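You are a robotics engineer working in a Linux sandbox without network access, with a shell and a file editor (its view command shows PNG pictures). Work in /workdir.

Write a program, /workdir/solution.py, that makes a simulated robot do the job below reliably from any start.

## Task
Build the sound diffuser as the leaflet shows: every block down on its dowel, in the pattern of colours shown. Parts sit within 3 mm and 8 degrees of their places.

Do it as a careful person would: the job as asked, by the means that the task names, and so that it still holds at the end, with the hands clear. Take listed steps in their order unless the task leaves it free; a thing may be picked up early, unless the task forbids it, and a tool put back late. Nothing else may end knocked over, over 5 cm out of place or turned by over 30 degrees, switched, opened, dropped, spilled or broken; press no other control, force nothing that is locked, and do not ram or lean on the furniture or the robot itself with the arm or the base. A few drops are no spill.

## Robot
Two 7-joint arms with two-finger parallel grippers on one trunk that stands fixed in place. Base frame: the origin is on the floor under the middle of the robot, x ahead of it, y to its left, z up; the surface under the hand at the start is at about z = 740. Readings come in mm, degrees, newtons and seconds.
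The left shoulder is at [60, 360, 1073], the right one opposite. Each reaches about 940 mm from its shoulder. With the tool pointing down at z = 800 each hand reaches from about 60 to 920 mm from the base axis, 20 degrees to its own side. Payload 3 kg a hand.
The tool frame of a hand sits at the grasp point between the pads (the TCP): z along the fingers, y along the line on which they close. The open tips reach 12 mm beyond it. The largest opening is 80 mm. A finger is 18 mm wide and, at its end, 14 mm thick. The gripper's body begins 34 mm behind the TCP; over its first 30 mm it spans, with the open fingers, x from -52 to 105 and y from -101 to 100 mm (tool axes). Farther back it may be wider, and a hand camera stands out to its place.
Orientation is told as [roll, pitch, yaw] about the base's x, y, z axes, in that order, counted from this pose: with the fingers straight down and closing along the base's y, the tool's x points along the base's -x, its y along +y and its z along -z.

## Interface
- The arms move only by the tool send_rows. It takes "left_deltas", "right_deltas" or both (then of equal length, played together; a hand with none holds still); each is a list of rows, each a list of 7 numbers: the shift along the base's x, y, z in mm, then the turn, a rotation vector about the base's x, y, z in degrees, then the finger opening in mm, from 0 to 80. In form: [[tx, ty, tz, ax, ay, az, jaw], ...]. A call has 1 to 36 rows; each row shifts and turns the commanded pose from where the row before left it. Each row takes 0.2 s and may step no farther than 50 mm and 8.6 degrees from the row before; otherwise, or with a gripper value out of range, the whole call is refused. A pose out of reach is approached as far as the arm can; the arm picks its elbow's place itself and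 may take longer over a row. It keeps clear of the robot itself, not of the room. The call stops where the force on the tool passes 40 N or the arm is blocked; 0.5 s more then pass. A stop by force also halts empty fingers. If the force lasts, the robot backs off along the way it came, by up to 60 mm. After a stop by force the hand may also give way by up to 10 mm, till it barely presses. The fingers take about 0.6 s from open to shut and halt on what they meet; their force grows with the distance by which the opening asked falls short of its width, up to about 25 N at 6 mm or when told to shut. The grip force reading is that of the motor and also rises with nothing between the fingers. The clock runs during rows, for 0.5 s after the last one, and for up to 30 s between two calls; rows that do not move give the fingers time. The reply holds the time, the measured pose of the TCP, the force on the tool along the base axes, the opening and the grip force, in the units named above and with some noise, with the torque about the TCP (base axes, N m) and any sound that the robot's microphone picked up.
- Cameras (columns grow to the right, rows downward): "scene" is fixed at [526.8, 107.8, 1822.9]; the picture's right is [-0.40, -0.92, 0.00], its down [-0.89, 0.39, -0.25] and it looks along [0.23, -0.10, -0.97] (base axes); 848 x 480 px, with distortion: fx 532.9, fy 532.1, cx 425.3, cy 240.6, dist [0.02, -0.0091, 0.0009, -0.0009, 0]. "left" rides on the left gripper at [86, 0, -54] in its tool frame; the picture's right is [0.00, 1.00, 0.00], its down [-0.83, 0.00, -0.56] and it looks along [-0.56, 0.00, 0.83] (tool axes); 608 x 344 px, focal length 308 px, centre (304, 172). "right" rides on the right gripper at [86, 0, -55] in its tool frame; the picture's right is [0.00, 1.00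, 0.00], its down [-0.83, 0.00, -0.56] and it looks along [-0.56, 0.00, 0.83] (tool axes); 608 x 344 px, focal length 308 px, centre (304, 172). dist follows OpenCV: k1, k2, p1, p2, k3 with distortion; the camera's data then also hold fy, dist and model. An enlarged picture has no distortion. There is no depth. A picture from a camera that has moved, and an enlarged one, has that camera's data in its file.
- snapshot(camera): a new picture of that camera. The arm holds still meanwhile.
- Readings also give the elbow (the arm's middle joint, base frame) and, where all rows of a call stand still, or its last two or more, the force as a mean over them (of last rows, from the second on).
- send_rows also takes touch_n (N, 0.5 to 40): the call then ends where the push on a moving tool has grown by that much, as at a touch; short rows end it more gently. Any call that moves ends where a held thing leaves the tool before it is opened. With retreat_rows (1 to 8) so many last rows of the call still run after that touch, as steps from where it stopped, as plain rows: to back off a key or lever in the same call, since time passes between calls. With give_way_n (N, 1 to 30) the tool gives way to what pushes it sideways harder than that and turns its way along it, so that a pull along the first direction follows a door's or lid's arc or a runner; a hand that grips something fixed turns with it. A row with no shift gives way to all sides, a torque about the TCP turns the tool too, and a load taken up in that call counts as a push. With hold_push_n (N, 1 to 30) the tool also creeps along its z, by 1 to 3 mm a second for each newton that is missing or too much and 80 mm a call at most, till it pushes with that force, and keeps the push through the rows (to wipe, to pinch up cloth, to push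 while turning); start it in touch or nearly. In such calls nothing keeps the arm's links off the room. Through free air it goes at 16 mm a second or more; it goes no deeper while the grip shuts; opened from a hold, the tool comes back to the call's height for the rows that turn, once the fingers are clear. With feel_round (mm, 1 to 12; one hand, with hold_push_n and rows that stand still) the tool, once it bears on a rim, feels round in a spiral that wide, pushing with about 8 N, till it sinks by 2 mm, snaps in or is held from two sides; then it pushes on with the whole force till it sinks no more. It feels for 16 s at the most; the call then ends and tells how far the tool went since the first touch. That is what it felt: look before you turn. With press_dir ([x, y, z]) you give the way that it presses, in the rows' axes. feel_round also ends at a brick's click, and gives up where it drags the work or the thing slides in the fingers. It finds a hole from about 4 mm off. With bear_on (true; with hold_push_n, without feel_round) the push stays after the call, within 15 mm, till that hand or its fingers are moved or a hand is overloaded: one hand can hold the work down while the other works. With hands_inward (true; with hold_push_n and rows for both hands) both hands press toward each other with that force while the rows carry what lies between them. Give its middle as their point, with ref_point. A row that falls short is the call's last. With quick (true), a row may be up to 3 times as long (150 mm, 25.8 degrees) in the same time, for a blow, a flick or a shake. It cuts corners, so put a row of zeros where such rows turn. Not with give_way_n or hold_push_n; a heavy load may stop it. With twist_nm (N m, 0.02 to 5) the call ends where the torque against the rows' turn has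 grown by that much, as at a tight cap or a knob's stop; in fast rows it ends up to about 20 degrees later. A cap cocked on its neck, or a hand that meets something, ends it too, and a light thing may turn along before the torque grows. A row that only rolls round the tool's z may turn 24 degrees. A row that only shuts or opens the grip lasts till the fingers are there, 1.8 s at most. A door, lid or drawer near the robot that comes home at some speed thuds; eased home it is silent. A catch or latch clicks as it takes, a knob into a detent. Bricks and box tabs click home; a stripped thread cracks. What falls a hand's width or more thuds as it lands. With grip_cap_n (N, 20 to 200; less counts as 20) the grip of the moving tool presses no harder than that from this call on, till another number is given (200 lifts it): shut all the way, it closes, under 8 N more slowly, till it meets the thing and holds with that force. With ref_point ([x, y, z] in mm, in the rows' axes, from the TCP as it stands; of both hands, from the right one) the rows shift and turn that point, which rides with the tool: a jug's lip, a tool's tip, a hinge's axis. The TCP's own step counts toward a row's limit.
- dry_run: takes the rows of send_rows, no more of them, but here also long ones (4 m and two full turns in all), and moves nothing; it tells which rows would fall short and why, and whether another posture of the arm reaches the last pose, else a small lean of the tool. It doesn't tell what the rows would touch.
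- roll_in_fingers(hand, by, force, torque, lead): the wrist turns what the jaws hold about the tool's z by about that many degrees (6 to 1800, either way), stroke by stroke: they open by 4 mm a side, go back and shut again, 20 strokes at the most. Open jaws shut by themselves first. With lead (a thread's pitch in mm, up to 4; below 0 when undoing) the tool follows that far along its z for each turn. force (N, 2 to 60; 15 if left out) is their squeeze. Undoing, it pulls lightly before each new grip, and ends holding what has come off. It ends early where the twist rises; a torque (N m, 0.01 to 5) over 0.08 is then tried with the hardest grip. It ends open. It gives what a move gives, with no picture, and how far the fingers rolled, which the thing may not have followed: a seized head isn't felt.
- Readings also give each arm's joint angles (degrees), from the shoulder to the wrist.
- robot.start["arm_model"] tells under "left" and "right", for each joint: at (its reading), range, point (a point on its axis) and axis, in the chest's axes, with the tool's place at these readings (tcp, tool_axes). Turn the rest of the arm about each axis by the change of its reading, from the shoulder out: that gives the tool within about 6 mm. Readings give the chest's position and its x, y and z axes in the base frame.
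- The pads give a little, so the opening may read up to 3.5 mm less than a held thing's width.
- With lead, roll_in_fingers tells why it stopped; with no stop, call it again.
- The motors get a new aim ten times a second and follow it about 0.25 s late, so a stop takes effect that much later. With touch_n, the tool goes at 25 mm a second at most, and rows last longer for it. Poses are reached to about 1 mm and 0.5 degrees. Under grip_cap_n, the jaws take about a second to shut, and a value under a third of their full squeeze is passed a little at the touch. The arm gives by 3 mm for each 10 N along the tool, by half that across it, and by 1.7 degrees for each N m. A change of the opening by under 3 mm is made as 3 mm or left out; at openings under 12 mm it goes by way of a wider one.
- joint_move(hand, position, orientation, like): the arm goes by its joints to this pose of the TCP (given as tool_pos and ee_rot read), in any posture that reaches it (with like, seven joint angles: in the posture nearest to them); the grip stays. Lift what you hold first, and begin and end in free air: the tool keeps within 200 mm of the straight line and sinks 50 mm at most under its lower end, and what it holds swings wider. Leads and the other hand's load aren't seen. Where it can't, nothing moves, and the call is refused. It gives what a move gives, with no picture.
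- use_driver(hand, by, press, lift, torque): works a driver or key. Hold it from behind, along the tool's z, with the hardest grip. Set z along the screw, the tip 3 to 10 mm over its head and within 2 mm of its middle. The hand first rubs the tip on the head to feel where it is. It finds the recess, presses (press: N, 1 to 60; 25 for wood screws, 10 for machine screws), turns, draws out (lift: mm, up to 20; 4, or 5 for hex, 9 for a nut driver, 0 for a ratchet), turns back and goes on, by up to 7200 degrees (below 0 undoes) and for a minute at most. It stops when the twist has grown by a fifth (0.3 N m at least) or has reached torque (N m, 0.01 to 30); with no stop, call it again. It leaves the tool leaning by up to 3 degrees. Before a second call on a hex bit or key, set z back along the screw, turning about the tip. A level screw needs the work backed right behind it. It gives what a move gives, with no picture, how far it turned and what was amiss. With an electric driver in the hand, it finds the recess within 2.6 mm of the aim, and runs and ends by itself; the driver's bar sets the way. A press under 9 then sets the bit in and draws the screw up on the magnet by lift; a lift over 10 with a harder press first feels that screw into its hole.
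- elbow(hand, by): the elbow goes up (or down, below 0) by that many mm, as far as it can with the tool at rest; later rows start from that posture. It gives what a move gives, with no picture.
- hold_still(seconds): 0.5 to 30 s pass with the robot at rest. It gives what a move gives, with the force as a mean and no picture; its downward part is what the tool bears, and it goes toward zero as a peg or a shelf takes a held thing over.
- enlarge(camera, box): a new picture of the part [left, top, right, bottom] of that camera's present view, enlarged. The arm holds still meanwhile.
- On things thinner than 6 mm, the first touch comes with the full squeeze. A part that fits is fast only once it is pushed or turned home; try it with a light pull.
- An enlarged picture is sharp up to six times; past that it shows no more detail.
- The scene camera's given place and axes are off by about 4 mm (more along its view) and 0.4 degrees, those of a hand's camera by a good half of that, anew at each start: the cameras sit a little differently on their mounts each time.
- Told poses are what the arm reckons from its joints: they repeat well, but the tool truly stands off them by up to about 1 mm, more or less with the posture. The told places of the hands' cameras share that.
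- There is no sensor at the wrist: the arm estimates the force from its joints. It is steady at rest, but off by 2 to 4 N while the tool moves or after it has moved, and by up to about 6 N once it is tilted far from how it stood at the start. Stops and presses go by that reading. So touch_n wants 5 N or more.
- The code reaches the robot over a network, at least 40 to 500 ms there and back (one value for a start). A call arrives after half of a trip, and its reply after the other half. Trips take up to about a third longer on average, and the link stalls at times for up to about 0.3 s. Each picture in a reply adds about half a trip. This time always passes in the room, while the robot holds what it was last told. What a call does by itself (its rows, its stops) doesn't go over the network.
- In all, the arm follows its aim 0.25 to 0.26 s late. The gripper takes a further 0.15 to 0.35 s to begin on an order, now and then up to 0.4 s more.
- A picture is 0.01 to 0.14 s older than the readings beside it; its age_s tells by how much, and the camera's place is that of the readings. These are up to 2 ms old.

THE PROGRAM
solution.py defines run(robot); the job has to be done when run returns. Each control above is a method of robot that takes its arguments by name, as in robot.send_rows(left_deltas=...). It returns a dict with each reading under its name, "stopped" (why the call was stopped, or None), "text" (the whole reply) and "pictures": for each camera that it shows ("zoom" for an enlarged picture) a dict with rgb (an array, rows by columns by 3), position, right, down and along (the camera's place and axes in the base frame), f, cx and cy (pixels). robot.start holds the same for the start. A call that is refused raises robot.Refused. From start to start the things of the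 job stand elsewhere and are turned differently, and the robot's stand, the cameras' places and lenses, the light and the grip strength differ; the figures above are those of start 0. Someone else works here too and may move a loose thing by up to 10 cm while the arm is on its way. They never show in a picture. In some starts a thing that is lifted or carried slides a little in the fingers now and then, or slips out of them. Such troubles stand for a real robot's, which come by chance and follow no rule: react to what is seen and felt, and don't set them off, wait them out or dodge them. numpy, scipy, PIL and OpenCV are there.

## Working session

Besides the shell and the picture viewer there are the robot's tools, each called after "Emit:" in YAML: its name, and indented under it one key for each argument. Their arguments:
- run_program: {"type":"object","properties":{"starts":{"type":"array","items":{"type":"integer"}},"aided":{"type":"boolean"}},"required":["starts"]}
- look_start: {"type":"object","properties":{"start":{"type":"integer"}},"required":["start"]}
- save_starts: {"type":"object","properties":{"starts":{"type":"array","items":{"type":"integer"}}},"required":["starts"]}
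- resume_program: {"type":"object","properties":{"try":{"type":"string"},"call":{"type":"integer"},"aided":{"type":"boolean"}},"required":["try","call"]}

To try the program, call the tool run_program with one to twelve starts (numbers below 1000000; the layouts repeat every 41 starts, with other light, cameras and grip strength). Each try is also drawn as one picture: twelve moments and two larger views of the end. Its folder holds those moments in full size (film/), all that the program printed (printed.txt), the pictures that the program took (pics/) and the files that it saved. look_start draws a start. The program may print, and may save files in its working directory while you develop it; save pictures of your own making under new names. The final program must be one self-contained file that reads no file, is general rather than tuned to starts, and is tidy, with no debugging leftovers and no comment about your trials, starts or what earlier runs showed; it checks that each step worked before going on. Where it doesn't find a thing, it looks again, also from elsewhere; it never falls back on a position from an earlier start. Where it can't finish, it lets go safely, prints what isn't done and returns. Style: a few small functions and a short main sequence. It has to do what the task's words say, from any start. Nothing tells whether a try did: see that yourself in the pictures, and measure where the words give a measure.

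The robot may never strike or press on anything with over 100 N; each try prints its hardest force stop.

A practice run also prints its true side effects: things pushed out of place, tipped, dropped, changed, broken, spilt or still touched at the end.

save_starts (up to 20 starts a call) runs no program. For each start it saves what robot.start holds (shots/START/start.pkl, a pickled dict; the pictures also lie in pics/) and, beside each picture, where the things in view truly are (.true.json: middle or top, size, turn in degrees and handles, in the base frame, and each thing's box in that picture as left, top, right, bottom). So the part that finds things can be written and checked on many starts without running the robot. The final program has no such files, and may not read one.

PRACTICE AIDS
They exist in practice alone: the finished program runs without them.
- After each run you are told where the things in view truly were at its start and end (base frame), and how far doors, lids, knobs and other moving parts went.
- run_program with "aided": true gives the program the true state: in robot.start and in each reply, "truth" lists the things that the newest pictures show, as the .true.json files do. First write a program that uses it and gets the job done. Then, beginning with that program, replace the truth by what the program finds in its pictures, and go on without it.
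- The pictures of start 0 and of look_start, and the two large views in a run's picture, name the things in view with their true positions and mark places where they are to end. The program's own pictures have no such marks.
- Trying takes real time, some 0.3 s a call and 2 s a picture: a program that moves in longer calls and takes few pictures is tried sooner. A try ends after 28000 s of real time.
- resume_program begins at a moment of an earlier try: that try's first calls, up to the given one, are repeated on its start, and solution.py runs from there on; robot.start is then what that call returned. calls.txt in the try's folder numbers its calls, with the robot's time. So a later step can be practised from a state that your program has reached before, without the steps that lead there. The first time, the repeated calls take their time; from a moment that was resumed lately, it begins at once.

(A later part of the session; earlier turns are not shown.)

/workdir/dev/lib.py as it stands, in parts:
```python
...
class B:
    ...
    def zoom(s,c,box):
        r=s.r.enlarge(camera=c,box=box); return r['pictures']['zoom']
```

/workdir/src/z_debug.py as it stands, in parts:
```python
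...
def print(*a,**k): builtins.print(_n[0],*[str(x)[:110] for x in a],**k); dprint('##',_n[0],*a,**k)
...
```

Emit:
run_program:
  starts: [40,206,250,294,338,382,426,470,514,558,602,646]

```text
start 40: the program ran to its end; ended at 1163 s after 475 calls; force stops 0; side effects: none; picture: runs/029_start40/film.png
truly, at the start (base frame, mm): diffuser frame middle [623.0, 50.0, 755.0], turned -13.0 degrees; cream block middle [564.0, 364.0, 763.0], turned -11.0 degrees; orange block middle [565.0, -363.0, 775.0], turned -58.0 degrees; cream block middle [562.0, 301.0, 763.0], turned -99.0 degrees; blue block middle [783.0, 447.0, 788.0], turned 24.0 degrees; brown block middle [749.0, 366.0, 800.0], turned -150.0 degrees; orange block middle [713.0, -188.0, 775.0], turned -74.0 degrees; orange block middle [660.0, 385.0, 775.0], turned -83.0 degrees; brown block middle [756.0, -274.0, 800.0], turned 27.0 degrees; blue block middle [781.0, -155.0, 788.0], turned -177.0 degrees; cream block middle [531.0, -207.0, 763.0], turned 80.0 degrees; orange block middle [660.0, 469.0, 775.0], turned -98.0 degrees; blue block middle [678.0, -313.0, 788.0], turned 170.0 degrees; blue block middle [686.0, 289.0, 788.0], turned 36.0 degrees; cream block middle [418.0, 222.0, 755.0], turned 38.0 degrees; brown block middle [739.0, -370.0, 800.0], turned 10.0 degrees
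truly, at the end (base frame, mm): diffuser frame middle [620.0, 49.0, 755.0], turned -13.0 degrees; cream block middle [567.0, 91.0, 770.0], turned -13.0 degrees; orange block middle [708.0, -26.0, 782.0], turned -13.0 degrees; cream block middle [727.0, 54.0, 770.0], turned 167.0 degrees; blue block middle [598.0, 42.0, 795.0], turned -13.0 degrees; brown block middle [607.0, 82.0, 807.0], turned 167.0 degrees; orange block middle [678.0, 23.0, 782.0], turned -13.0 degrees; orange block middle [517.0, 61.0, 782.0], turned 167.0 degrees; brown block middle [668.0, -17.0, 807.0], turned -13.0 degrees; blue block middle [527.0, 100.0, 795.0], turned -103.0 degrees; cream block middle [637.0, 32.0, 770.0], turned 167.0 degrees; orange block middle [647.0, 73.0, 782.0], turned 167.0 degrees; blue block middle [628.0, -8.0, 795.0], turned -103.0 degrees; blue block middle [718.0, 14.0, 795.0], turned -103.0 degrees; cream block middle [588.0, 2.0, 770.0], turned -13.0 degrees; brown block middle [557.0, 51.0, 807.0], turned 167.0 degrees
Setback: the left arm stopped in row 4 (left hand): the held thing left the tool; the commanded pose is now the measured one.
Setback: the right arm stopped in row 15 (right hand): the held thing left the tool; the commanded pose is now the measured one.

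start 206: the program ran to its end; ended at 1252 s after 480 calls; force stops 0; side effects: none; picture: runs/029_start206/film.png
truly, at the start (base frame, mm): diffuser frame middle [675.0, 38.0, 755.0], turned -15.0 degrees; cream block middle [565.0, 274.0, 763.0], turned -113.0 degrees; orange block middle [562.0, -349.0, 775.0], turned -94.0 degrees; cream block middle [439.0, 323.0, 755.0], turned -55.0 degrees; blue block middle [750.0, 437.0, 788.0], turned -79.0 degrees; brown block middle [728.0, 368.0, 800.0], turned -34.0 degrees; orange block middle [698.0, -186.0, 775.0], turned -108.0 degrees; orange block middle [660.0, 345.0, 775.0], turned -172.0 degrees; brown block middle [657.0, -269.0, 800.0], turned 94.0 degrees; blue block middle [758.0, -181.0, 788.0], turned -91.0 degrees; cream block middle [537.0, -196.0, 763.0], turned -157.0 degrees; orange block middle [684.0, 455.0, 775.0], turned -114.0 degrees; blue block middle [630.0, -367.0, 788.0], turned 144.0 degrees; blue block middle [678.0, 276.0, 788.0], turned 146.0 degrees; cream block middle [566.0, 360.0, 763.0], turned 126.0 degrees; brown block middle [720.0, -366.0, 800.0], turned 102.0 degrees
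truly, at the end (base frame, mm): diffuser frame middle [614.0, 40.0, 755.0], turned -15.0 degrees; cream block middle [501.0, 15.0, 770.0], turned 164.0 degrees; orange block middle [699.0, -39.0, 782.0], turned -14.0 degrees; cream block middle [631.0, 23.0, 770.0], turned -105.0 degrees; blue block middle [523.0, 95.0, 795.0], turned -105.0 degrees; brown block middle [602.0, 73.0, 807.0], turned -105.0 degrees; orange block middle [670.0, 12.0, 782.0], turned -105.0 degrees; orange block middle [540.0, 4.0, 782.0], turned -105.0 degrees; brown block middle [551.0, 44.0, 807.0], turned 164.0 degrees; blue block middle [620.0, -17.0, 795.0], turned -105.0 degrees; cream block middle [721.0, 41.0, 770.0], turned -15.0 degrees; orange block middle [512.0, 55.0, 782.0], turned 165.0 degrees; blue block middle [710.0, 1.0, 795.0], turned -105.0 degrees; blue block middle [591.0, 33.0, 795.0], turned 165.0 degrees; cream block middle [562.0, 84.0, 770.0], turned 75.0 degrees; brown block middle [660.0, -28.0, 807.0], turned 75.0 degrees
Setback: a cream block has moved.
Setback: the right arm stopped in row 4 (right hand): the held thing left the tool; the commanded pose is now the measured one.
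Setback: the right arm stopped in row 6 (right hand): the held thing left the tool; the commanded pose is now the measured one.

start 250: the program ran to its end; ended at 857 s after 343 calls; force stops 0; side effects: none; picture: runs/029_start250/film.png
truly, at the start (base frame, mm): diffuser frame middle [663.0, 40.0, 755.0], turned -86.0 degrees; cream block middle [558.0, 473.0, 763.0], turned 99.0 degrees; orange block middle [392.0, -289.0, 767.0], turned -4.0 degrees; cream block middle [446.0, 248.0, 755.0], turned -133.0 degrees; blue block middle [761.0, 447.0, 788.0], turned -82.0 degrees; brown block middle [795.0, 351.0, 800.0], turned -177.0 degrees; orange block middle [649.0, -161.0, 775.0], turned 156.0 degrees; orange block middle [687.0, 336.0, 775.0], turned -14.0 degrees; brown block middle [758.0, -265.0, 800.0], turned -88.0 degrees; blue block middle [770.0, -207.0, 788.0], turned 174.0 degrees; cream block middle [451.0, -73.0, 755.0], turned -111.0 degrees; orange block middle [625.0, 448.0, 775.0], turned 144.0 degrees; blue block middle [694.0, -370.0, 788.0], turned -37.0 degrees; blue block middle [703.0, 268.0, 788.0], turned -94.0 degrees; cream block middle [565.0, 363.0, 763.0], turned -98.0 degrees; brown block middle [626.0, -367.0, 800.0], turned -75.0 degrees
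truly, at the end (base frame, mm): diffuser frame middle [661.0, 40.0, 755.0], turned -87.0 degrees; cream block middle [688.0, 103.0, 770.0], turned 3.0 degrees; orange block middle [652.0, -23.0, 782.0], turned 93.0 degrees; cream block middle [696.0, -61.0, 770.0], turned -176.0 degrees; blue block middle [648.0, 60.0, 795.0], turned -87.0 degrees; brown block middle [694.0, -20.0, 807.0], turned -177.0 degrees; orange block middle [613.0, -66.0, 782.0], turned -87.0 degrees; orange block middle [692.0, 21.0, 782.0], turned 93.0 degrees; brown block middle [646.0, 101.0, 807.0], turned -87.0 degrees; blue block middle [609.0, 17.0, 795.0], turned -87.0 degrees; cream block middle [603.0, 140.0, 770.0], turned -87.0 degrees; orange block middle [605.0, 99.0, 782.0], turned 93.0 degrees; blue block middle [655.0, -63.0, 795.0], turned 93.0 degrees; blue block middle [685.0, 144.0, 795.0], turned -86.0 degrees; cream block middle [607.0, 58.0, 770.0], turned -177.0 degrees; brown block middle [611.0, -25.0, 807.0], turned 3.0 degrees

start 294: the program ran to its end; ended at 1472 s after 541 calls; force stops 0; side effects: none; picture: runs/029_start294/film.png
truly, at the start (base frame, mm): diffuser frame middle [723.0, 16.0, 755.0], turned -1.0 degrees; cream block middle [630.0, 266.0, 763.0], turned 100.0 degrees; orange block middle [646.0, -411.0, 775.0], turned 178.0 degrees; cream block middle [536.0, 317.0, 755.0], turned -162.0 degrees; blue block middle [858.0, 419.0, 788.0], turned -81.0 degrees; brown block middle [858.0, 335.0, 800.0], turned -94.0 degrees; orange block middle [763.0, -211.0, 775.0], turned 19.0 degrees; orange block middle [783.0, 334.0, 775.0], turned 172.0 degrees; brown block middle [873.0, -312.0, 800.0], turned 64.0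 degrees; blue block middle [858.0, -231.0, 788.0], turned -90.0 degrees; cream block middle [673.0, -206.0, 763.0], turned -106.0 degrees; orange block middle [760.0, 419.0, 775.0], turned -98.0 degrees; blue block middle [723.0, -400.0, 788.0], turned 158.0 degrees; blue block middle [720.0, 242.0, 788.0], turned -4.0 degrees; cream block middle [662.0, 335.0, 763.0], turned -97.0 degrees; brown block middle [822.0, -392.0, 800.0], turned 168.0 degrees
truly, at the end (base frame, mm): diffuser frame middle [605.0, 15.0, 755.0], turned -1.0 degrees; cream block middle [708.0, 43.0, 770.0], turned 0.0 degrees; orange block middle [502.0, 4.0, 782.0], turned -91.0 degrees; cream block middle [544.0, 45.0, 770.0], turned 179.0 degrees; blue block middle [584.0, 3.0, 795.0], turned 179.0 degrees; brown block middle [585.0, 44.0, 807.0], turned 179.0 degrees; orange block middle [542.0, -37.0, 782.0], turned 0.0 degrees; orange block middle [667.0, 2.0, 782.0], turned 89.0 degrees; brown block middle [667.0, 43.0, 807.0], turned 179.0 degrees; blue block middle [708.0, 2.0, 795.0], turned -1.0 degrees; cream block middle [502.0, -37.0, 770.0], turned -1.0 degrees; orange block middle [626.0, 44.0, 782.0], turned 179.0 degrees; blue block middle [625.0, -38.0, 795.0], turned -91.0 degrees; blue block middle [502.0, 45.0, 795.0], turned -91.0 degrees; cream block middle [625.0, 3.0, 770.0], turned -179.0 degrees; brown block middle [666.0, -39.0, 807.0], turned 89.0 degrees
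Setback: the right arm stopped in row 6 (right hand): the held thing left the tool; the commanded pose is now the measured one.
Setback: the left arm stopped in row 5 (left hand): the held thing left the tool; the commanded pose is now the measured one.
Setback: the right arm stopped in row 19 (right hand): the held thing left the tool; the commanded pose is now the measured one.
Setback: the right arm stopped in row 2 (right hand): the held thing left the tool; the commanded pose is now the measured one.
Setback: the left arm stopped in row 4 (left hand): the held thing left the tool; the commanded pose is now the measured one.

start 338: the program ran to its end; ended at 1414 s after 563 calls; force stops 0; side effects: none; picture: runs/029_start338/film.png
truly, at the start (base frame, mm): diffuser frame middle [781.0, 63.0, 755.0], turned 120.0 degrees; cream block middle [662.0, 469.0, 763.0], turned -86.0 degrees; orange block middle [665.0, -345.0, 775.0], turned -93.0 degrees; cream block middle [633.0, 356.0, 763.0], turned 150.0 degrees; blue block middle [858.0, 469.0, 788.0], turned -81.0 degrees; brown block middle [828.0, 382.0, 800.0], turned 132.0 degrees; orange block middle [761.0, -198.0, 775.0], turned 176.0 degrees; orange block middle [738.0, 401.0, 775.0], turned -14.0 degrees; brown block middle [840.0, -236.0, 800.0], turned -104.0 degrees; blue block middle [874.0, -155.0, 788.0], turned -56.0 degrees; cream block middle [573.0, -63.0, 755.0], turned 3.0 degrees; orange block middle [760.0, 469.0, 775.0], turned -98.0 degrees; blue block middle [738.0, -332.0, 788.0], turned 163.0 degrees; blue block middle [738.0, 287.0, 788.0], turned -63.0 degrees; cream block middle [553.0, 457.0, 755.0], turned -36.0 degrees; brown block middle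 [884.0, -342.0, 800.0], turned 169.0 degrees
truly, at the end (base frame, mm): diffuser frame middle [630.0, 51.0, 755.0], turned 120.0 degrees; cream block middle [553.0, 125.0, 770.0], turned -150.0 degrees; orange block middle [692.0, -32.0, 782.0], turned -149.0 degrees; cream block middle [686.0, 60.0, 770.0], turned 120.0 degrees; blue block middle [588.0, 146.0, 795.0], turned 121.0 degrees; brown block middle [644.0, 132.0, 807.0], turned 120.0 degrees; orange block middle [594.0, 54.0, 782.0], turned -150.0 degrees; orange block middle [609.0, 111.0, 782.0], turned -59.0 degrees; brown block middle [672.0, 4.0, 807.0], turned -59.0 degrees; blue block middle [651.0, 39.0, 795.0], turned -60.0 degrees; cream block middle [629.0, 75.0, 770.0], turned -60.0 degrees; orange block middle [623.0, 167.0, 782.0], turned -150.0 degrees; blue block middle [657.0, -52.0, 795.0], turned 120.0 degrees; blue block middle [665.0, 96.0, 795.0], turned -150.0 degrees; cream block middle [728.0, -11.0, 770.0], turned -60.0 degrees; brown block middle [615.0, 19.0, 807.0], turned -150.0 degrees
Setback: the left arm stopped in row 6 (left hand): the held thing left the tool; the commanded pose is now the measured one.
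Setback: the right arm stopped in row 9 (right hand): the held thing left the tool; the commanded pose is now the measured one.
Setback: the left arm stopped in row 15 (left hand): the held thing left the tool; the commanded pose is now the measured one.
Setback: the left arm stopped in row 9 (left hand): the held thing left the tool; the commanded pose is now the measured one.
Setback: the left arm stopped in row 4 (left hand): the held thing left the tool; the commanded pose is now the measured one.

start 382: the program ran to its end; ended at 957 s after 397 calls; force stops 0; side effects: none; picture: runs/029_start382/film.png
truly, at the start (base frame, mm): diffuser frame middle [666.0, 126.0, 755.0], turned -25.0 degrees; cream block middle [559.0, 483.0, 763.0], turned 68.0 degrees; orange block middle [592.0, -187.0, 775.0], turned -151.0 degrees; cream block middle [447.0, 301.0, 755.0], turned -70.0 degrees; blue block middle [791.0, 484.0, 788.0], turned -102.0 degrees; brown block middle [774.0, 419.0, 800.0], turned -93.0 degrees; orange block middle [636.0, -91.0, 775.0], turned 45.0 degrees; orange block middle [657.0, 437.0, 775.0], turned -61.0 degrees; brown block middle [779.0, -172.0, 800.0], turned -68.0 degrees; blue block middle [766.0, -79.0, 788.0], turned 40.0 degrees; cream block middle [552.0, -117.0, 763.0], turned -80.0 degrees; orange block middle [675.0, 502.0, 775.0], turned -98.0 degrees; blue block middle [647.0, -255.0, 788.0], turned -54.0 degrees; blue block middle [649.0, 343.0, 788.0], turned 36.0 degrees; cream block middle [560.0, 341.0, 763.0], turned 130.0 degrees; brown block middle [728.0, -259.0, 800.0], turned 162.0 degrees
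truly, at the end (base frame, mm): diffuser frame middle [575.0, 115.0, 755.0], turned -24.0 degrees; cream block middle [589.0, 96.0, 770.0], turned -23.0 degrees; orange block middle [648.0, 25.0, 782.0], turned 66.0 degrees; cream block middle [531.0, 167.0, 770.0], turned -113.0 degrees; blue block middle [552.0, 113.0, 795.0], turned -114.0 degrees; brown block middle [644.0, 117.0, 807.0], turned -114.0 degrees; orange block middle [627.0, 80.0, 782.0], turned 66.0 degrees; orange block middle [606.0, 134.0, 782.0], turned -114.0 degrees; brown block middle [568.0, 150.0, 807.0], turned -23.0 degrees; blue block middle [665.0, 63.0, 795.0], turned 67.0 degrees; cream block middle [535.0, 75.0, 770.0], turned -114.0 degrees; orange block middle [498.0, 91.0, 782.0], turned -113.0 degrees; blue block middle [573.0, 59.0, 795.0], turned -24.0 degrees; blue block middle [493.0, 184.0, 795.0], turned -24.0 degrees; cream block middle [682.0, 101.0, 770.0], turned 157.0 degrees; brown block middle [610.0, 42.0, 807.0], turned -114.0 degrees
Setback: the left arm stopped in row 12 (left hand): the held thing left the tool; the commanded pose is now the measured one.

start 426: the program ran to its end; ended at 935 s after 373 calls; force stops 0; side effects: none; picture: runs/029_start426/film.png
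truly, at the start (base frame, mm): diffuser frame middle [717.0, 120.0, 755.0], turned -90.0 degrees; cream block middle [611.0, 542.0, 763.0], turned -82.0 degrees; orange block middle [640.0, -302.0, 775.0], turned 139.0 degrees; cream block middle [464.0, 286.0, 755.0], turned -3.0 degrees; blue block middle [808.0, 519.0, 788.0], turned -81.0 degrees; brown block middle [740.0, 398.0, 800.0], turned -84.0 degrees; orange block middle [696.0, -104.0, 775.0], turned -141.0 degrees; orange block middle [743.0, 499.0, 775.0], turned -47.0 degrees; brown block middle [813.0, -200.0, 800.0], turned -87.0 degrees; blue block middle [794.0, -136.0, 788.0], turned -142.0 degrees; cream block middle [614.0, -102.0, 763.0], turned 36.0 degrees; orange block middle [674.0, 521.0, 775.0], turned -68.0 degrees; blue block middle [717.0, -256.0, 788.0], turned -5.0 degrees; blue block middle [738.0, 327.0, 788.0], turned -160.0 degrees; cream block middle [404.0, 374.0, 755.0], turned 150.0 degrees; brown block middle [830.0, -271.0, 800.0], turned 152.0 degrees
truly, at the end (base frame, mm): diffuser frame middle [611.0, 85.0, 755.0], turned -90.0 degrees; cream block middle [640.0, 147.0, 770.0], turned -180.0 degrees; orange block middle [559.0, -19.0, 782.0], turned -180.0 degrees; cream block middle [599.0, 64.0, 770.0], turned -89.0 degrees; blue block middle [640.0, 188.0, 795.0], turned -90.0 degrees; brown block middle [599.0, 146.0, 807.0], turned -89.0 degrees; orange block middle [600.0, 23.0, 782.0], turned -90.0 degrees; orange block middle [598.0, 187.0, 782.0], turned -90.0 degrees; brown block middle [559.0, 23.0, 807.0], turned -90.0 degrees; blue block middle [599.0, 105.0, 795.0], turned -179.0 degrees; cream block middle [557.0, 187.0, 770.0], turned 1.0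 degrees; orange block middle [558.0, 146.0, 782.0], turned -179.0 degrees; blue block middle [558.0, 64.0, 795.0], turned 90.0 degrees; blue block middle [600.0, -18.0, 795.0], turned -180.0 degrees; cream block middle [558.0, 105.0, 770.0], turned 91.0 degrees; brown block middle [641.0, 23.0, 807.0], turned -180.0 degrees
Setback: a cream block has moved.

start 470: the program ran to its end; ended at 1033 s after 364 calls; force stops 0; side effects: none; picture: runs/029_start470/film.png
truly, at the start (base frame, mm): diffuser frame middle [767.0, 119.0, 755.0], turned 118.0 degrees; cream block middle [541.0, 305.0, 755.0], turned -110.0 degrees; orange block middle [676.0, -273.0, 775.0], turned 73.0 degrees; cream block middle [631.0, 350.0, 763.0], turned -179.0 degrees; blue block middle [858.0, 519.0, 788.0], turned -81.0 degrees; brown block middle [858.0, 435.0, 800.0], turned -94.0 degrees; orange block middle [756.0, -144.0, 775.0], turned 122.0 degrees; orange block middle [776.0, 458.0, 775.0], turned 0.0 degrees; brown block middle [870.0, -221.0, 800.0], turned -19.0 degrees; blue block middle [868.0, -115.0, 788.0], turned -150.0 degrees; cream block middle [551.0, -53.0, 755.0], turned 135.0 degrees; orange block middle [760.0, 519.0, 775.0], turned -98.0 degrees; blue block middle [745.0, -269.0, 788.0], turned -128.0 degrees; blue block middle [753.0, 335.0, 788.0], turned 158.0 degrees; cream block middle [662.0, 435.0, 763.0], turned -97.0 degrees; brown block middle [852.0, -312.0, 800.0], turned -57.0 degrees
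truly, at the end (base frame, mm): diffuser frame middle [589.0, 108.0, 755.0], turned 117.0 degrees; cream block middle [684.0, 41.0, 770.0], turned -153.0 degrees; orange block middle [647.0, 22.0, 782.0], turned 118.0 degrees; cream block middle [592.0, 40.0, 770.0], turned 118.0 degrees; blue block middle [609.0, 96.0, 795.0], turned 117.0 degrees; brown block middle [608.0, 188.0, 807.0], turned 117.0 degrees; orange block middle [554.0, 113.0, 782.0], turned 117.0 degrees; orange block middle [572.0, 169.0, 782.0], turned -63.0 degrees; brown block middle [628.0, 59.0, 807.0], turned -153.0 degrees; blue block middle [552.0, 205.0, 795.0], turned -62.0 degrees; cream block middle [646.0, 114.0, 770.0], turned -152.0 degrees; orange block middle [589.0, 224.0, 782.0], turned -63.0 degrees; blue block middle [611.0, 3.0, 795.0], turned 118.0 degrees; blue block middle [627.0, 151.0, 795.0], turned 118.0 degrees; cream block middle [590.0, 132.0, 770.0], turned -153.0 degrees; brown block middle [573.0, 77.0, 807.0], turned -63.0 degrees

start 514: the program ran to its end; ended at 1019 s after 381 calls; force stops 0; side effects: none; picture: runs/029_start514/film.png
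truly, at the start (base frame, mm): diffuser frame middle [724.0, 89.0, 755.0], turned -9.0 degrees; cream block middle [642.0, 488.0, 763.0], turned -79.0 degrees; orange block middle [676.0, -321.0, 775.0], turned -24.0 degrees; cream block middle [634.0, 336.0, 763.0], turned -131.0 degrees; blue block middle [798.0, 484.0, 788.0], turned -82.0 degrees; brown block middle [803.0, 404.0, 800.0], turned 93.0 degrees; orange block middle [738.0, -125.0, 775.0], turned -89.0 degrees; orange block middle [723.0, 432.0, 775.0], turned -56.0 degrees; brown block middle [811.0, -208.0, 800.0], turned -145.0 degrees; blue block middle [814.0, -124.0, 788.0], turned 123.0 degrees; cream block middle [679.0, -136.0, 763.0], turned -178.0 degrees; orange block middle [740.0, 500.0, 775.0], turned -91.0 degrees; blue block middle [749.0, -293.0, 788.0], turned -82.0 degrees; blue block middle [784.0, 314.0, 788.0], turned 68.0 degrees; cream block middle [635.0, 411.0, 763.0], turned -31.0 degrees; brown block middle [857.0, -290.0, 800.0], turned 131.0 degrees
truly, at the end (base frame, mm): diffuser frame middle [603.0, 76.0, 755.0], turned -8.0 degrees; cream block middle [546.0, 114.0, 770.0], turned 172.0 degrees; orange block middle [500.0, 78.0, 782.0], turned -8.0 degrees; cream block middle [622.0, 61.0, 770.0], turned -98.0 degrees; blue block middle [582.0, 67.0, 795.0], turned -98.0 degrees; brown block middle [587.0, 108.0, 807.0], turned -7.0 degrees; orange block middle [698.0, 9.0, 782.0], turned -8.0 degrees; orange block middle [628.0, 102.0, 782.0], turned -98.0 degrees; brown block middle [657.0, 15.0, 807.0], turned 172.0 degrees; blue block middle [704.0, 49.0, 795.0], turned 82.0 degrees; cream block middle [575.0, 26.0, 770.0], turned -98.0 degrees; orange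 block middle [663.0, 56.0, 782.0], turned -98.0 degrees; blue block middle [616.0, 21.0, 795.0], turned -8.0 degrees; blue block middle [506.0, 119.0, 795.0], turned 82.0 degrees; cream block middle [709.0, 90.0, 770.0], turned -99.0 degrees; brown block middle [541.0, 73.0, 807.0], turned -98.0 degrees
Setback: the frame is not where it was.

start 558: the program ran to its end; ended at 811 s after 344 calls; force stops 0; side effects: none; picture: runs/029_start558/film.png
truly, at the start (base frame, mm): diffuser frame middle [716.0, -35.0, 755.0], turned -97.0 degrees; cream block middle [597.0, 392.0, 763.0], turned 20.0 degrees; orange block middle [467.0, -420.0, 767.0], turned 16.0 degrees; cream block middle [518.0, 354.0, 755.0], turned -167.0 degrees; blue block middle [808.0, 369.0, 788.0], turned -81.0 degrees; brown block middle [831.0, 290.0, 800.0], turned -74.0 degrees; orange block middle [742.0, -304.0, 775.0], turned 62.0 degrees; orange block middle [725.0, 289.0, 775.0], turned 95.0 degrees; brown block middle [821.0, -370.0, 800.0], turned -91.0 degrees; blue block middle [840.0, -280.0, 788.0], turned -55.0 degrees; cream block middle [653.0, -260.0, 763.0], turned -152.0 degrees; orange block middle [710.0, 369.0, 775.0], turned -98.0 degrees; blue block middle [735.0, -473.0, 788.0], turned -169.0 degrees; blue block middle [720.0, 220.0, 788.0], turned 146.0 degrees; cream block middle [597.0, 179.0, 763.0], turned -80.0 degrees; brown block middle [818.0, -454.0, 800.0], turned -89.0 degrees
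truly, at the end (base frame, mm): diffuser frame middle [643.0, -24.0, 755.0], turned -96.0 degrees; cream block middle [601.0, 85.0, 770.0], turned -6.0 degrees; orange block middle [579.0, -121.0, 782.0], turned 84.0 degrees; cream block middle [592.0, 2.0, 770.0], turned 83.0 degrees; blue block middle [683.0, 75.0, 795.0], turned -5.0 degrees; brown block middle [674.0, -6.0, 807.0], turned -6.0 degrees; orange block middle [625.0, -84.0, 782.0], turned 174.0 degrees; orange block middle [642.0, 80.0, 782.0], turned 84.0 degrees; brown block middle [584.0, -79.0, 807.0], turned -6.0 degrees; blue block middle [620.0, -125.0, 795.0], turned -6.0 degrees; cream block middle [629.0, -43.0, 770.0], turned 173.0 degrees; orange block middle [597.0, 44.0, 782.0], turned 173.0 degrees; blue block middle [633.0, -2.0, 795.0], turned -96.0 degrees; blue block middle [588.0, -38.0, 795.0], turned 84.0 degrees; cream block middle [679.0, 35.0, 770.0], turned 174.0 degrees; brown block middle [665.0, -88.0, 807.0], turned -6.0 degrees

start 602: the program ran to its end; ended at 888 s after 346 calls; force stops 0; side effects: none; picture: runs/029_start602/film.png
truly, at the start (base frame, mm): diffuser frame middle [735.0, 78.0, 755.0], turned 26.0 degrees; cream block middle [649.0, 426.0, 763.0], turned -154.0 degrees; orange block middle [653.0, -376.0, 775.0], turned 64.0 degrees; cream block middle [651.0, 335.0, 763.0], turned -136.0 degrees; blue block middle [860.0, 441.0, 788.0], turned -1.0 degrees; brown block middle [888.0, 381.0, 800.0], turned 17.0 degrees; orange block middle [739.0, -172.0, 775.0], turned 39.0 degrees; orange block middle [747.0, 365.0, 775.0], turned 74.0 degrees; brown block middle [884.0, -255.0, 800.0], turned 68.0 degrees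; blue block middle [862.0, -191.0, 788.0], turned -92.0 degrees; cream block middle [570.0, -166.0, 755.0], turned 78.0 degrees; orange block middle [762.0, 463.0, 775.0], turned -98.0 degrees; blue block middle [737.0, -372.0, 788.0], turned -54.0 degrees; blue block middle [763.0, 295.0, 788.0], turned -92.0 degrees; cream block middle [511.0, 384.0, 755.0], turned 42.0 degrees; brown block middle [857.0, -359.0, 800.0], turned -89.0 degrees
truly, at the end (base frame, mm): diffuser frame middle [600.0, 17.0, 755.0], turned 26.0 degrees; cream block middle [680.0, 89.0, 770.0], turned 116.0 degrees; orange block middle [513.0, -39.0, 782.0], turned -154.0 degrees; cream block middle [624.0, 16.0, 770.0], turned -64.0 degrees; blue block middle [587.0, -2.0, 795.0], turned -64.0 degrees; brown block middle [568.0, 34.0, 807.0], turned 116.0 degrees; orange block middle [568.0, -58.0, 782.0], turned 26.0 degrees; orange block middle [716.0, 15.0, 782.0], turned 116.0 degrees; brown block middle [550.0, -21.0, 807.0], turned -64.0 degrees; blue block middle [698.0, 52.0, 795.0], turned -64.0 degrees; cream block middle [531.0, -76.0, 770.0], turned -154.0 degrees; orange block middle [606.0, 53.0, 782.0], turned -154.0 degrees; blue block middle [642.0, -22.0, 795.0], turned 26.0 degrees; blue block middle [495.0, -2.0, 795.0], turned -154.0 degrees; cream block middle [532.0, 16.0, 770.0], turned 26.0 degrees; brown block middle [679.0, -3.0, 807.0], turned -64.0 degrees

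start 646: the program ran to its end; ended at 1705 s after 660 calls; force stops 0; side effects: none; picture: runs/029_start646/film.png
truly, at the start (base frame, mm): diffuser frame middle [719.0, 14.0, 755.0], turned -93.0 degrees; cream block middle [576.0, 453.0, 763.0], turned -70.0 degrees; orange block middle [593.0, -394.0, 775.0], turned -63.0 degrees; cream block middle [575.0, 374.0, 763.0], turned 11.0 degrees; blue block middle [788.0, 453.0, 788.0], turned 45.0 degrees; brown block middle [818.0, 368.0, 800.0], turned 23.0 degrees; orange block middle [703.0, -254.0, 775.0], turned 176.0 degrees; orange block middle [695.0, 389.0, 775.0], turned -84.0 degrees; brown block middle [805.0, -306.0, 800.0], turned -92.0 degrees; blue block middle [780.0, -243.0, 788.0], turned 22.0 degrees; cream block middle [526.0, -72.0, 755.0], turned -11.0 degrees; orange block middle [696.0, 473.0, 775.0], turned -100.0 degrees; blue block middle [681.0, -400.0, 788.0], turned 11.0 degrees; blue block middle [711.0, 325.0, 788.0], turned 130.0 degrees; cream block middle [557.0, 223.0, 755.0], turned 93.0 degrees; brown block middle [800.0, -390.0, 800.0], turned -91.0 degrees
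truly, at the end (base frame, mm): diffuser frame middle [660.0, 16.0, 755.0], turned -93.0 degrees; cream block middle [692.0, 76.0, 770.0], turned 177.0 degrees; orange block middle [601.0, -84.0, 782.0], turned -3.0 degrees; cream block middle [608.0, 39.0, 770.0], turned -93.0 degrees; blue block middle [695.0, 117.0, 795.0], turned 88.0 degrees; brown block middle [690.0, 35.0, 807.0], turned -93.0 degrees; orange block middle [645.0, -45.0, 782.0], turned -93.0 degrees; orange block middle [653.0, 119.0, 782.0], turned 177.0 degrees; brown block middle [686.0, -47.0, 807.0], turned -93.0 degrees; blue block middle [649.0, 37.0, 795.0], turned -3.0 degrees; cream block middle [612.0, 121.0, 770.0], turned -93.0 degrees; orange block middle [610.0, 80.0, 782.0], turned 177.0 degrees; blue block middle [606.0, -2.0, 795.0], turned 87.0 degrees; blue block middle [643.0, -87.0, 795.0], turned 87.0 degrees; cream block middle [683.0, -89.0, 770.0], turned 87.0 degrees; brown block middle [604.0, -43.0, 807.0], turned -3.0 degrees
Setback: the right arm stopped in row 5 (right hand): the held thing left the tool; the commanded pose is now the measured one.
Setback: the left arm stopped in row 4 (left hand): the held thing left the tool; the commanded pose is now the measured one.
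Setback: the left arm stopped in row 10 (left hand): the held thing left the tool; the commanded pose is now the measured one.
Setback: the left arm stopped in row 4 (left hand): the held thing left the tool; the commanded pose is now the measured one.
Setback: the left arm stopped in row 24 (left hand): the held thing left the tool; the commanded pose is now the measured one.
Setback: the left arm stopped in row 4 (left hand): the held thing left the tool; the commanded pose is now the measured one.
```

```bash
cd /workdir && ls runs/029_start40 runs/029_start40/film && ls runs/029_start40/pics | head -30 && cat runs/029_start40/printed.txt | cut -c1-300 | head; ls dev
```

```text
runs/029_start40:
calls.txt
film
film.png
pics
printed.txt
solution.py

runs/029_start40/film:
00_0s.png
01_26s.png
02_110s.png
03_143s.png
04_204s.png
05_259s.png
06_367s.png
07_474s.png
08_659s.png
09_817s.png
10_1069s.png
11_1163s.png
000_left.json
000_left.png
000_right.json
000_right.png
000_scene.json
000_scene.png
004_left.json
004_left.png
006_left.json
006_left.png
009_left.json
009_left.png
011_left.json
011_left.png
015_right.json
015_right.png
018_right.json
018_right.png
021_right.json
021_right.png
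023_right.json
023_right.png
025_left.json
025_left.png
028_right.json
028_right.png
033_right.json
033_right.png
034_zoom.json
034_zoom.png
Setback: the left arm stopped in row 4 (left hand): the held thing left the tool; the commanded pose is now the measured one.
Setback: the right arm stopped in row 15 (right hand): the held thing left the tool; the commanded pose is now the measured one.
__pycache__
_all.py
brief.sh
build.sh
cols.pkl
colstats.py
data.py
det.py
env.py
fits.pkl
geo.py
geo2.py
held.pkl
lib.py
lint.py
mk_drift.py
mont.py
padX.npy
reach.py
solution_clean_0230.py
stats.py
t_align.py
t_align2.py
t_carry.py
t_col.py
t_dbg.py
t_det.py
t_edge.py
t_edge2.py
t_edgegrip.py
t_far.py
t_find.py
t_fitpic.py
t_flip.py
t_frame.py
t_held.py
t_hold.py
t_hold2.py
t_hold3.py
t_hold4.py
t_lab.py
t_land.py
t_leaf.py
t_pad.py
t_pad2.py
t_pads.py
t_plan.py
t_plans.py
t_ply.py
t_post.py
t_rank.py
t_rank2.py
t_reach.py
t_refits.py
t_right.py
t_rows.py
t_see.py
t_show.py
t_slides.py
t_spots.py
t_stray.py
t_strays.py
t_tone.py
t_vis.py
t_wall.py
t_why.py
tab_101.pkl
tab_106.pkl
tab_108.pkl
tab_110.pkl
tab_112.pkl
tab_115.pkl
tab_118.pkl
tab_82.pkl
tab_85.pkl
tab_89.pkl
tab_91.pkl
tab_94.pkl
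vis.py
```

View /workdir/runs/029_start40/film.png

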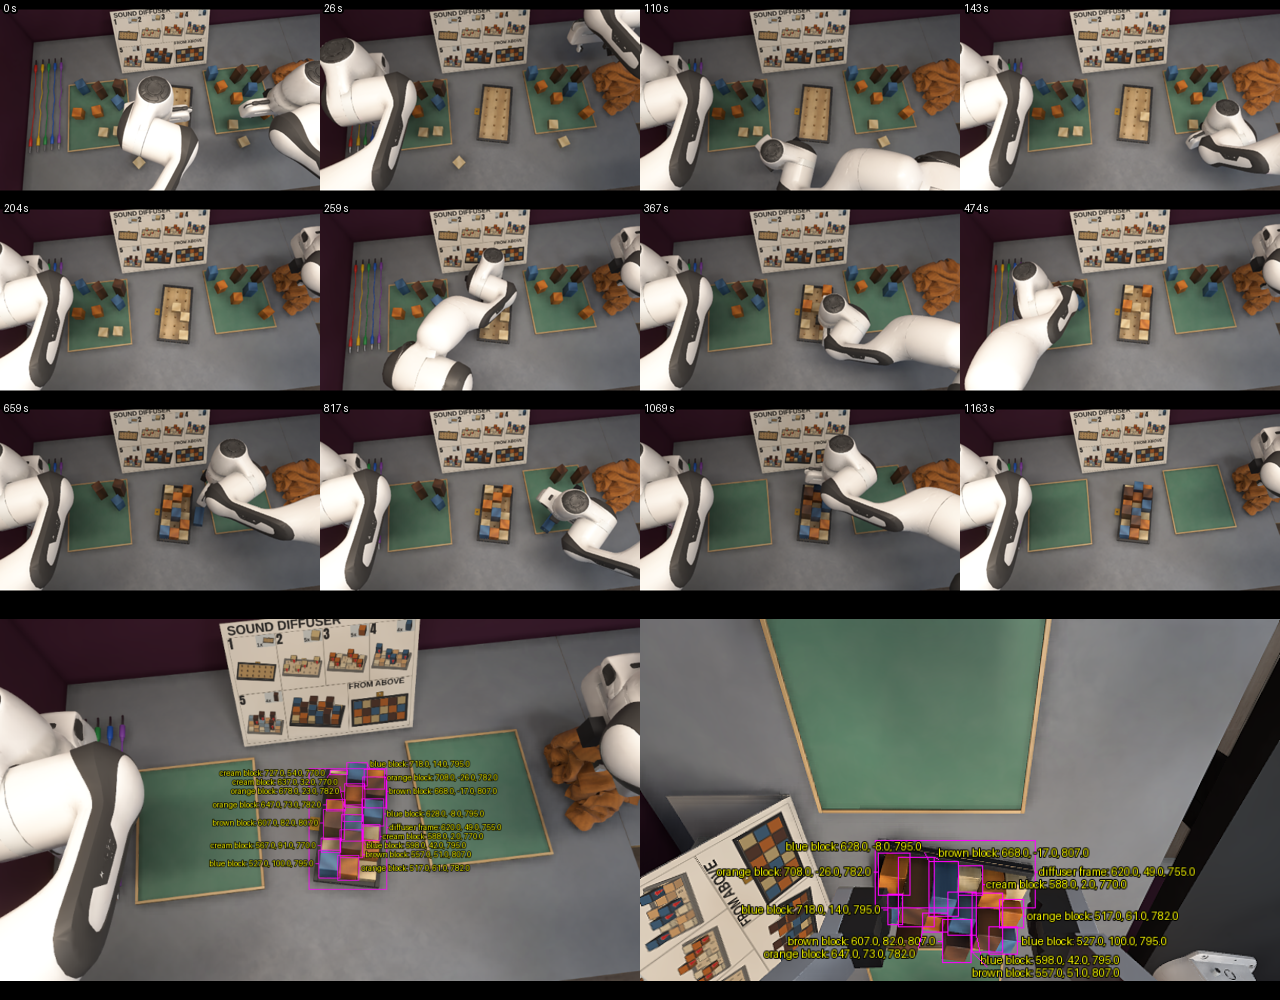

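```bash
cd /workdir && cat > dev/measure029.py <<'E'
import numpy as np
K='c o c l b o o b l c o l l c b'.split()
Z=dict(c=770,o=782.5,l=795,b=807.5)
D={40:"620 49 -13|567 91 770 -13;708 -26 782 -13;727 54 770 167;598 42 795 -13;607 82 807 167;678 23 782 -13;517 61 782 167;668 -17 807 -13;527 100 795 -103;637 32 770 167;647 73 782 167;628 -8 795 -103;718 14 795 -103;588 2 770 -13;557 51 807 167",
206:"614 40 -15|501 15 770 164;699 -39 782 -14;631 23 770 -105;523 95 795 -105;602 73 807 -105;670 12 782 -105;540 4 782 -105;551 44 807 164;620 -17 795 -105;721 41 770 -15;512 55 782 165;710 1 795 -105;591 33 795 165;562 84 770 75;660 -28 807 75",
250:"661 40 -87|688 103 770 3;652 -23 782 93;696 -61 770 -176;648 60 795 -87;694 -20 807 -177;613 -66 782 -87;692 21 782 93;646 101 807 -87;609 17 795 -87;603 140 770 -87;605 99 782 93;655 -63 795 93;685 144 795 -86;607 58 770 -177;611 -25 807 3",
294:"605 15 -1|708 43 770 0;502 4 782 -91;544 45 770 179;584 3 795 179;585 44 807 179;542 -37 782 0;667 2 782 89;667 43 807 179;708 2 795 -1;502 -37 770 -1;626 44 782 179;625 -38 795 -91;502 45 795 -91;625 3 770 -179;666 -39 807 89",
338:"630 51 120|553 125 770 -150;692 -32 782 -149;686 60 770 120;588 146 795 121;644 132 807 120;594 54 782 -150;609 111 782 -59;672 4 807 -59;651 39 795 -60;629 75 770 -60;623 167 782 -150;657 -52 795 120;665 96 795 -150;728 -11 770 -60;615 19 807 -150",
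382:"575 115 -24|589 96 770 -23;648 25 782 66;531 167 770 -113;552 113 795 -114;644 117 807 -114;627 80 782 66;606 134 782 -114;568 150 807 -23;665 63 795 67;535 75 770 -114;498 91 782 -113;573 59 795 -24;493 184 795 -24;682 101 770 157;610 42 807 -114",
426:"611 85 -90|640 147 770 -180;559 -19 782 -180;599 64 770 -89;640 188 795 -90;599 146 807 -89;600 23 782 -90;598 187 782 -90;559 23 807 -90;599 105 795 -179;557 187 770 1;558 146 782 -179;558 64 795 90;600 -18 795 -180;558 105 770 91;641 23 807 -180",
470:"589 108 117|684 41 770 -153;647 22 782 118;592 40 770 118;609 96 795 117;608 188 807 117;554 113 782 117;572 169 782 -63;628 59 807 -153;552 205 795 -62;646 114 770 -152;589 224 782 -63;611 3 795 118;627 151 795 118;590 132 770 -153;573 77 807 -63",
514:"603 76 -8|546 114 770 172;500 78 782 -8;622 61 770 -98;582 67 795 -98;587 108 807 -7;698 9 782 -8;628 102 782 -98;657 15 807 172;704 49 795 82;575 26 770 -98;663 56 782 -98;616 21 795 -8;506 119 795 82;709 90 770 -99;541 73 807 -98",
558:"643 -24 -96|601 85 770 -6;579 -121 782 84;592 2 770 83;683 75 795 -5;674 -6 807 -6;625 -84 782 174;642 80 782 84;584 -79 807 -6;620 -125 795 -6;629 -43 770 173;597 44 782 173;633 -2 795 -96;588 -38 795 84;679 35 770 174;665 -88 807 -6",
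602:"600 17 26|680 89 770 116;513 -39 782 -154;624 16 770 -64;587 -2 795 -64;568 34 807 116;568 -58 782 26;716 15 782 116;550 -21 807 -64;698 52 795 -64;531 -76 770 -154;606 53 782 -154;642 -22 795 26;495 -2 795 -154;532 16 770 26;679 -3 807 -64",
646:"660 16 -93|692 76 770 177;601 -84 782 -3;608 39 770 -93;695 117 795 88;690 35 807 -93;645 -45 782 -93;653 119 782 177;686 -47 807 -93;649 37 795 -3;612 121 770 -93;610 80 782 177;606 -2 795 87;643 -87 795 87;683 -89 770 87;604 -43 807 -3"}
for s,t in D.items():
    f,b=t.split('|'); x,y,a=map(float,f.split()); B=np.array([list(map(float,e.split())) for e in b.split(';')])
    u=np.array([np.cos(np.radians(a)),np.sin(np.radians(a))]); v=np.array([-u[1],u[0]])
    P=(B[:,:2]-(np.array([x,y])-12*v))@np.c_[u,v]
    col=np.rint(P[:,0]/41.2+2.5).astype(int); row=np.rint(1-P[:,1]/41.2).astype(int)
    e=np.hypot(P[:,0]-(col-2.5)*41.2,P[:,1]-(1-row)*41.2); G=[['.']*6 for _ in range(3)]
    for k,r,c in zip(K,row,col): G[r][c]=k
    print(s,'/'.join(map(''.join,G)),'xy %.1f z %.1f yaw %.0f'%(e.max(),abs(B[:,2]-[Z[k] for k in K]).max(),abs((B[:,3]-a+45)%90-45).max()))
E
python3 dev/measure029.py
python3 - <<'E'
from PIL import Image, ImageDraw
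import glob
S=[40,206,250,294,338,382,426,470,514,558,602,646]
for part in (0,1):
    M=Image.new('RGB',(1500,1290))
    for i,s in enumerate(S[part*6:part*6+6]):
        d=f'/workdir/runs/029_start{s}'
        end=Image.open(sorted(glob.glob(d+'/film/11_*'))[0]).convert('RGB'); z=Image.open(sorted(glob.glob(d+'/pics/*zoom.png'))[0]).convert('RGB')
        end=end.resize((750,int(750*end.height/end.width))); z.thumbnail((210,150))
        x,y=(i%2)*750,(i//2)*430
        M.paste(end,(x,y)); M.paste(z,(x,y+424-z.height)); ImageDraw.Draw(M).text((x+4,y+4),str(s),fill='yellow')
    M.save(f'/workdir/view/final_{part}.png')
E
```

```text
40 lcbo.c/oblcol/..clbo xy 1.0 z 0.5 yaw 0
206 lcb..c/oblcol/co.lbo xy 1.2 z 0.5 yaw 1
250 lc.obc/.bl.ol/coclbo xy 1.1 z 0.5 yaw 1
294 lcbobc/o.lcol/co.lb. xy 1.1 z 0.5 yaw 2
338 l.bo.c/oblcol/c.clbo xy 1.6 z 0.5 yaw 1
382 lcbobc/..lcol/.oclbo xy 1.6 z 0.5 yaw 1
426 lc..b./oblcol/coclbo xy 1.6 z 0.5 yaw 1
470 lcbo../oblcol/c.clbo xy 1.3 z 0.5 yaw 1
514 lcbo.c/oblcol/..clbo xy 1.1 z 0.5 yaw 1
558 lcb.b./o.lcol/coclbo xy 1.1 z 0.5 yaw 1
602 lcbo.c/oblc.l/co.lbo xy 0.9 z 0.5 yaw 0
646 lcb.bc/o.l.ol/coclbo xy 1.0 z 0.5 yaw 1
```

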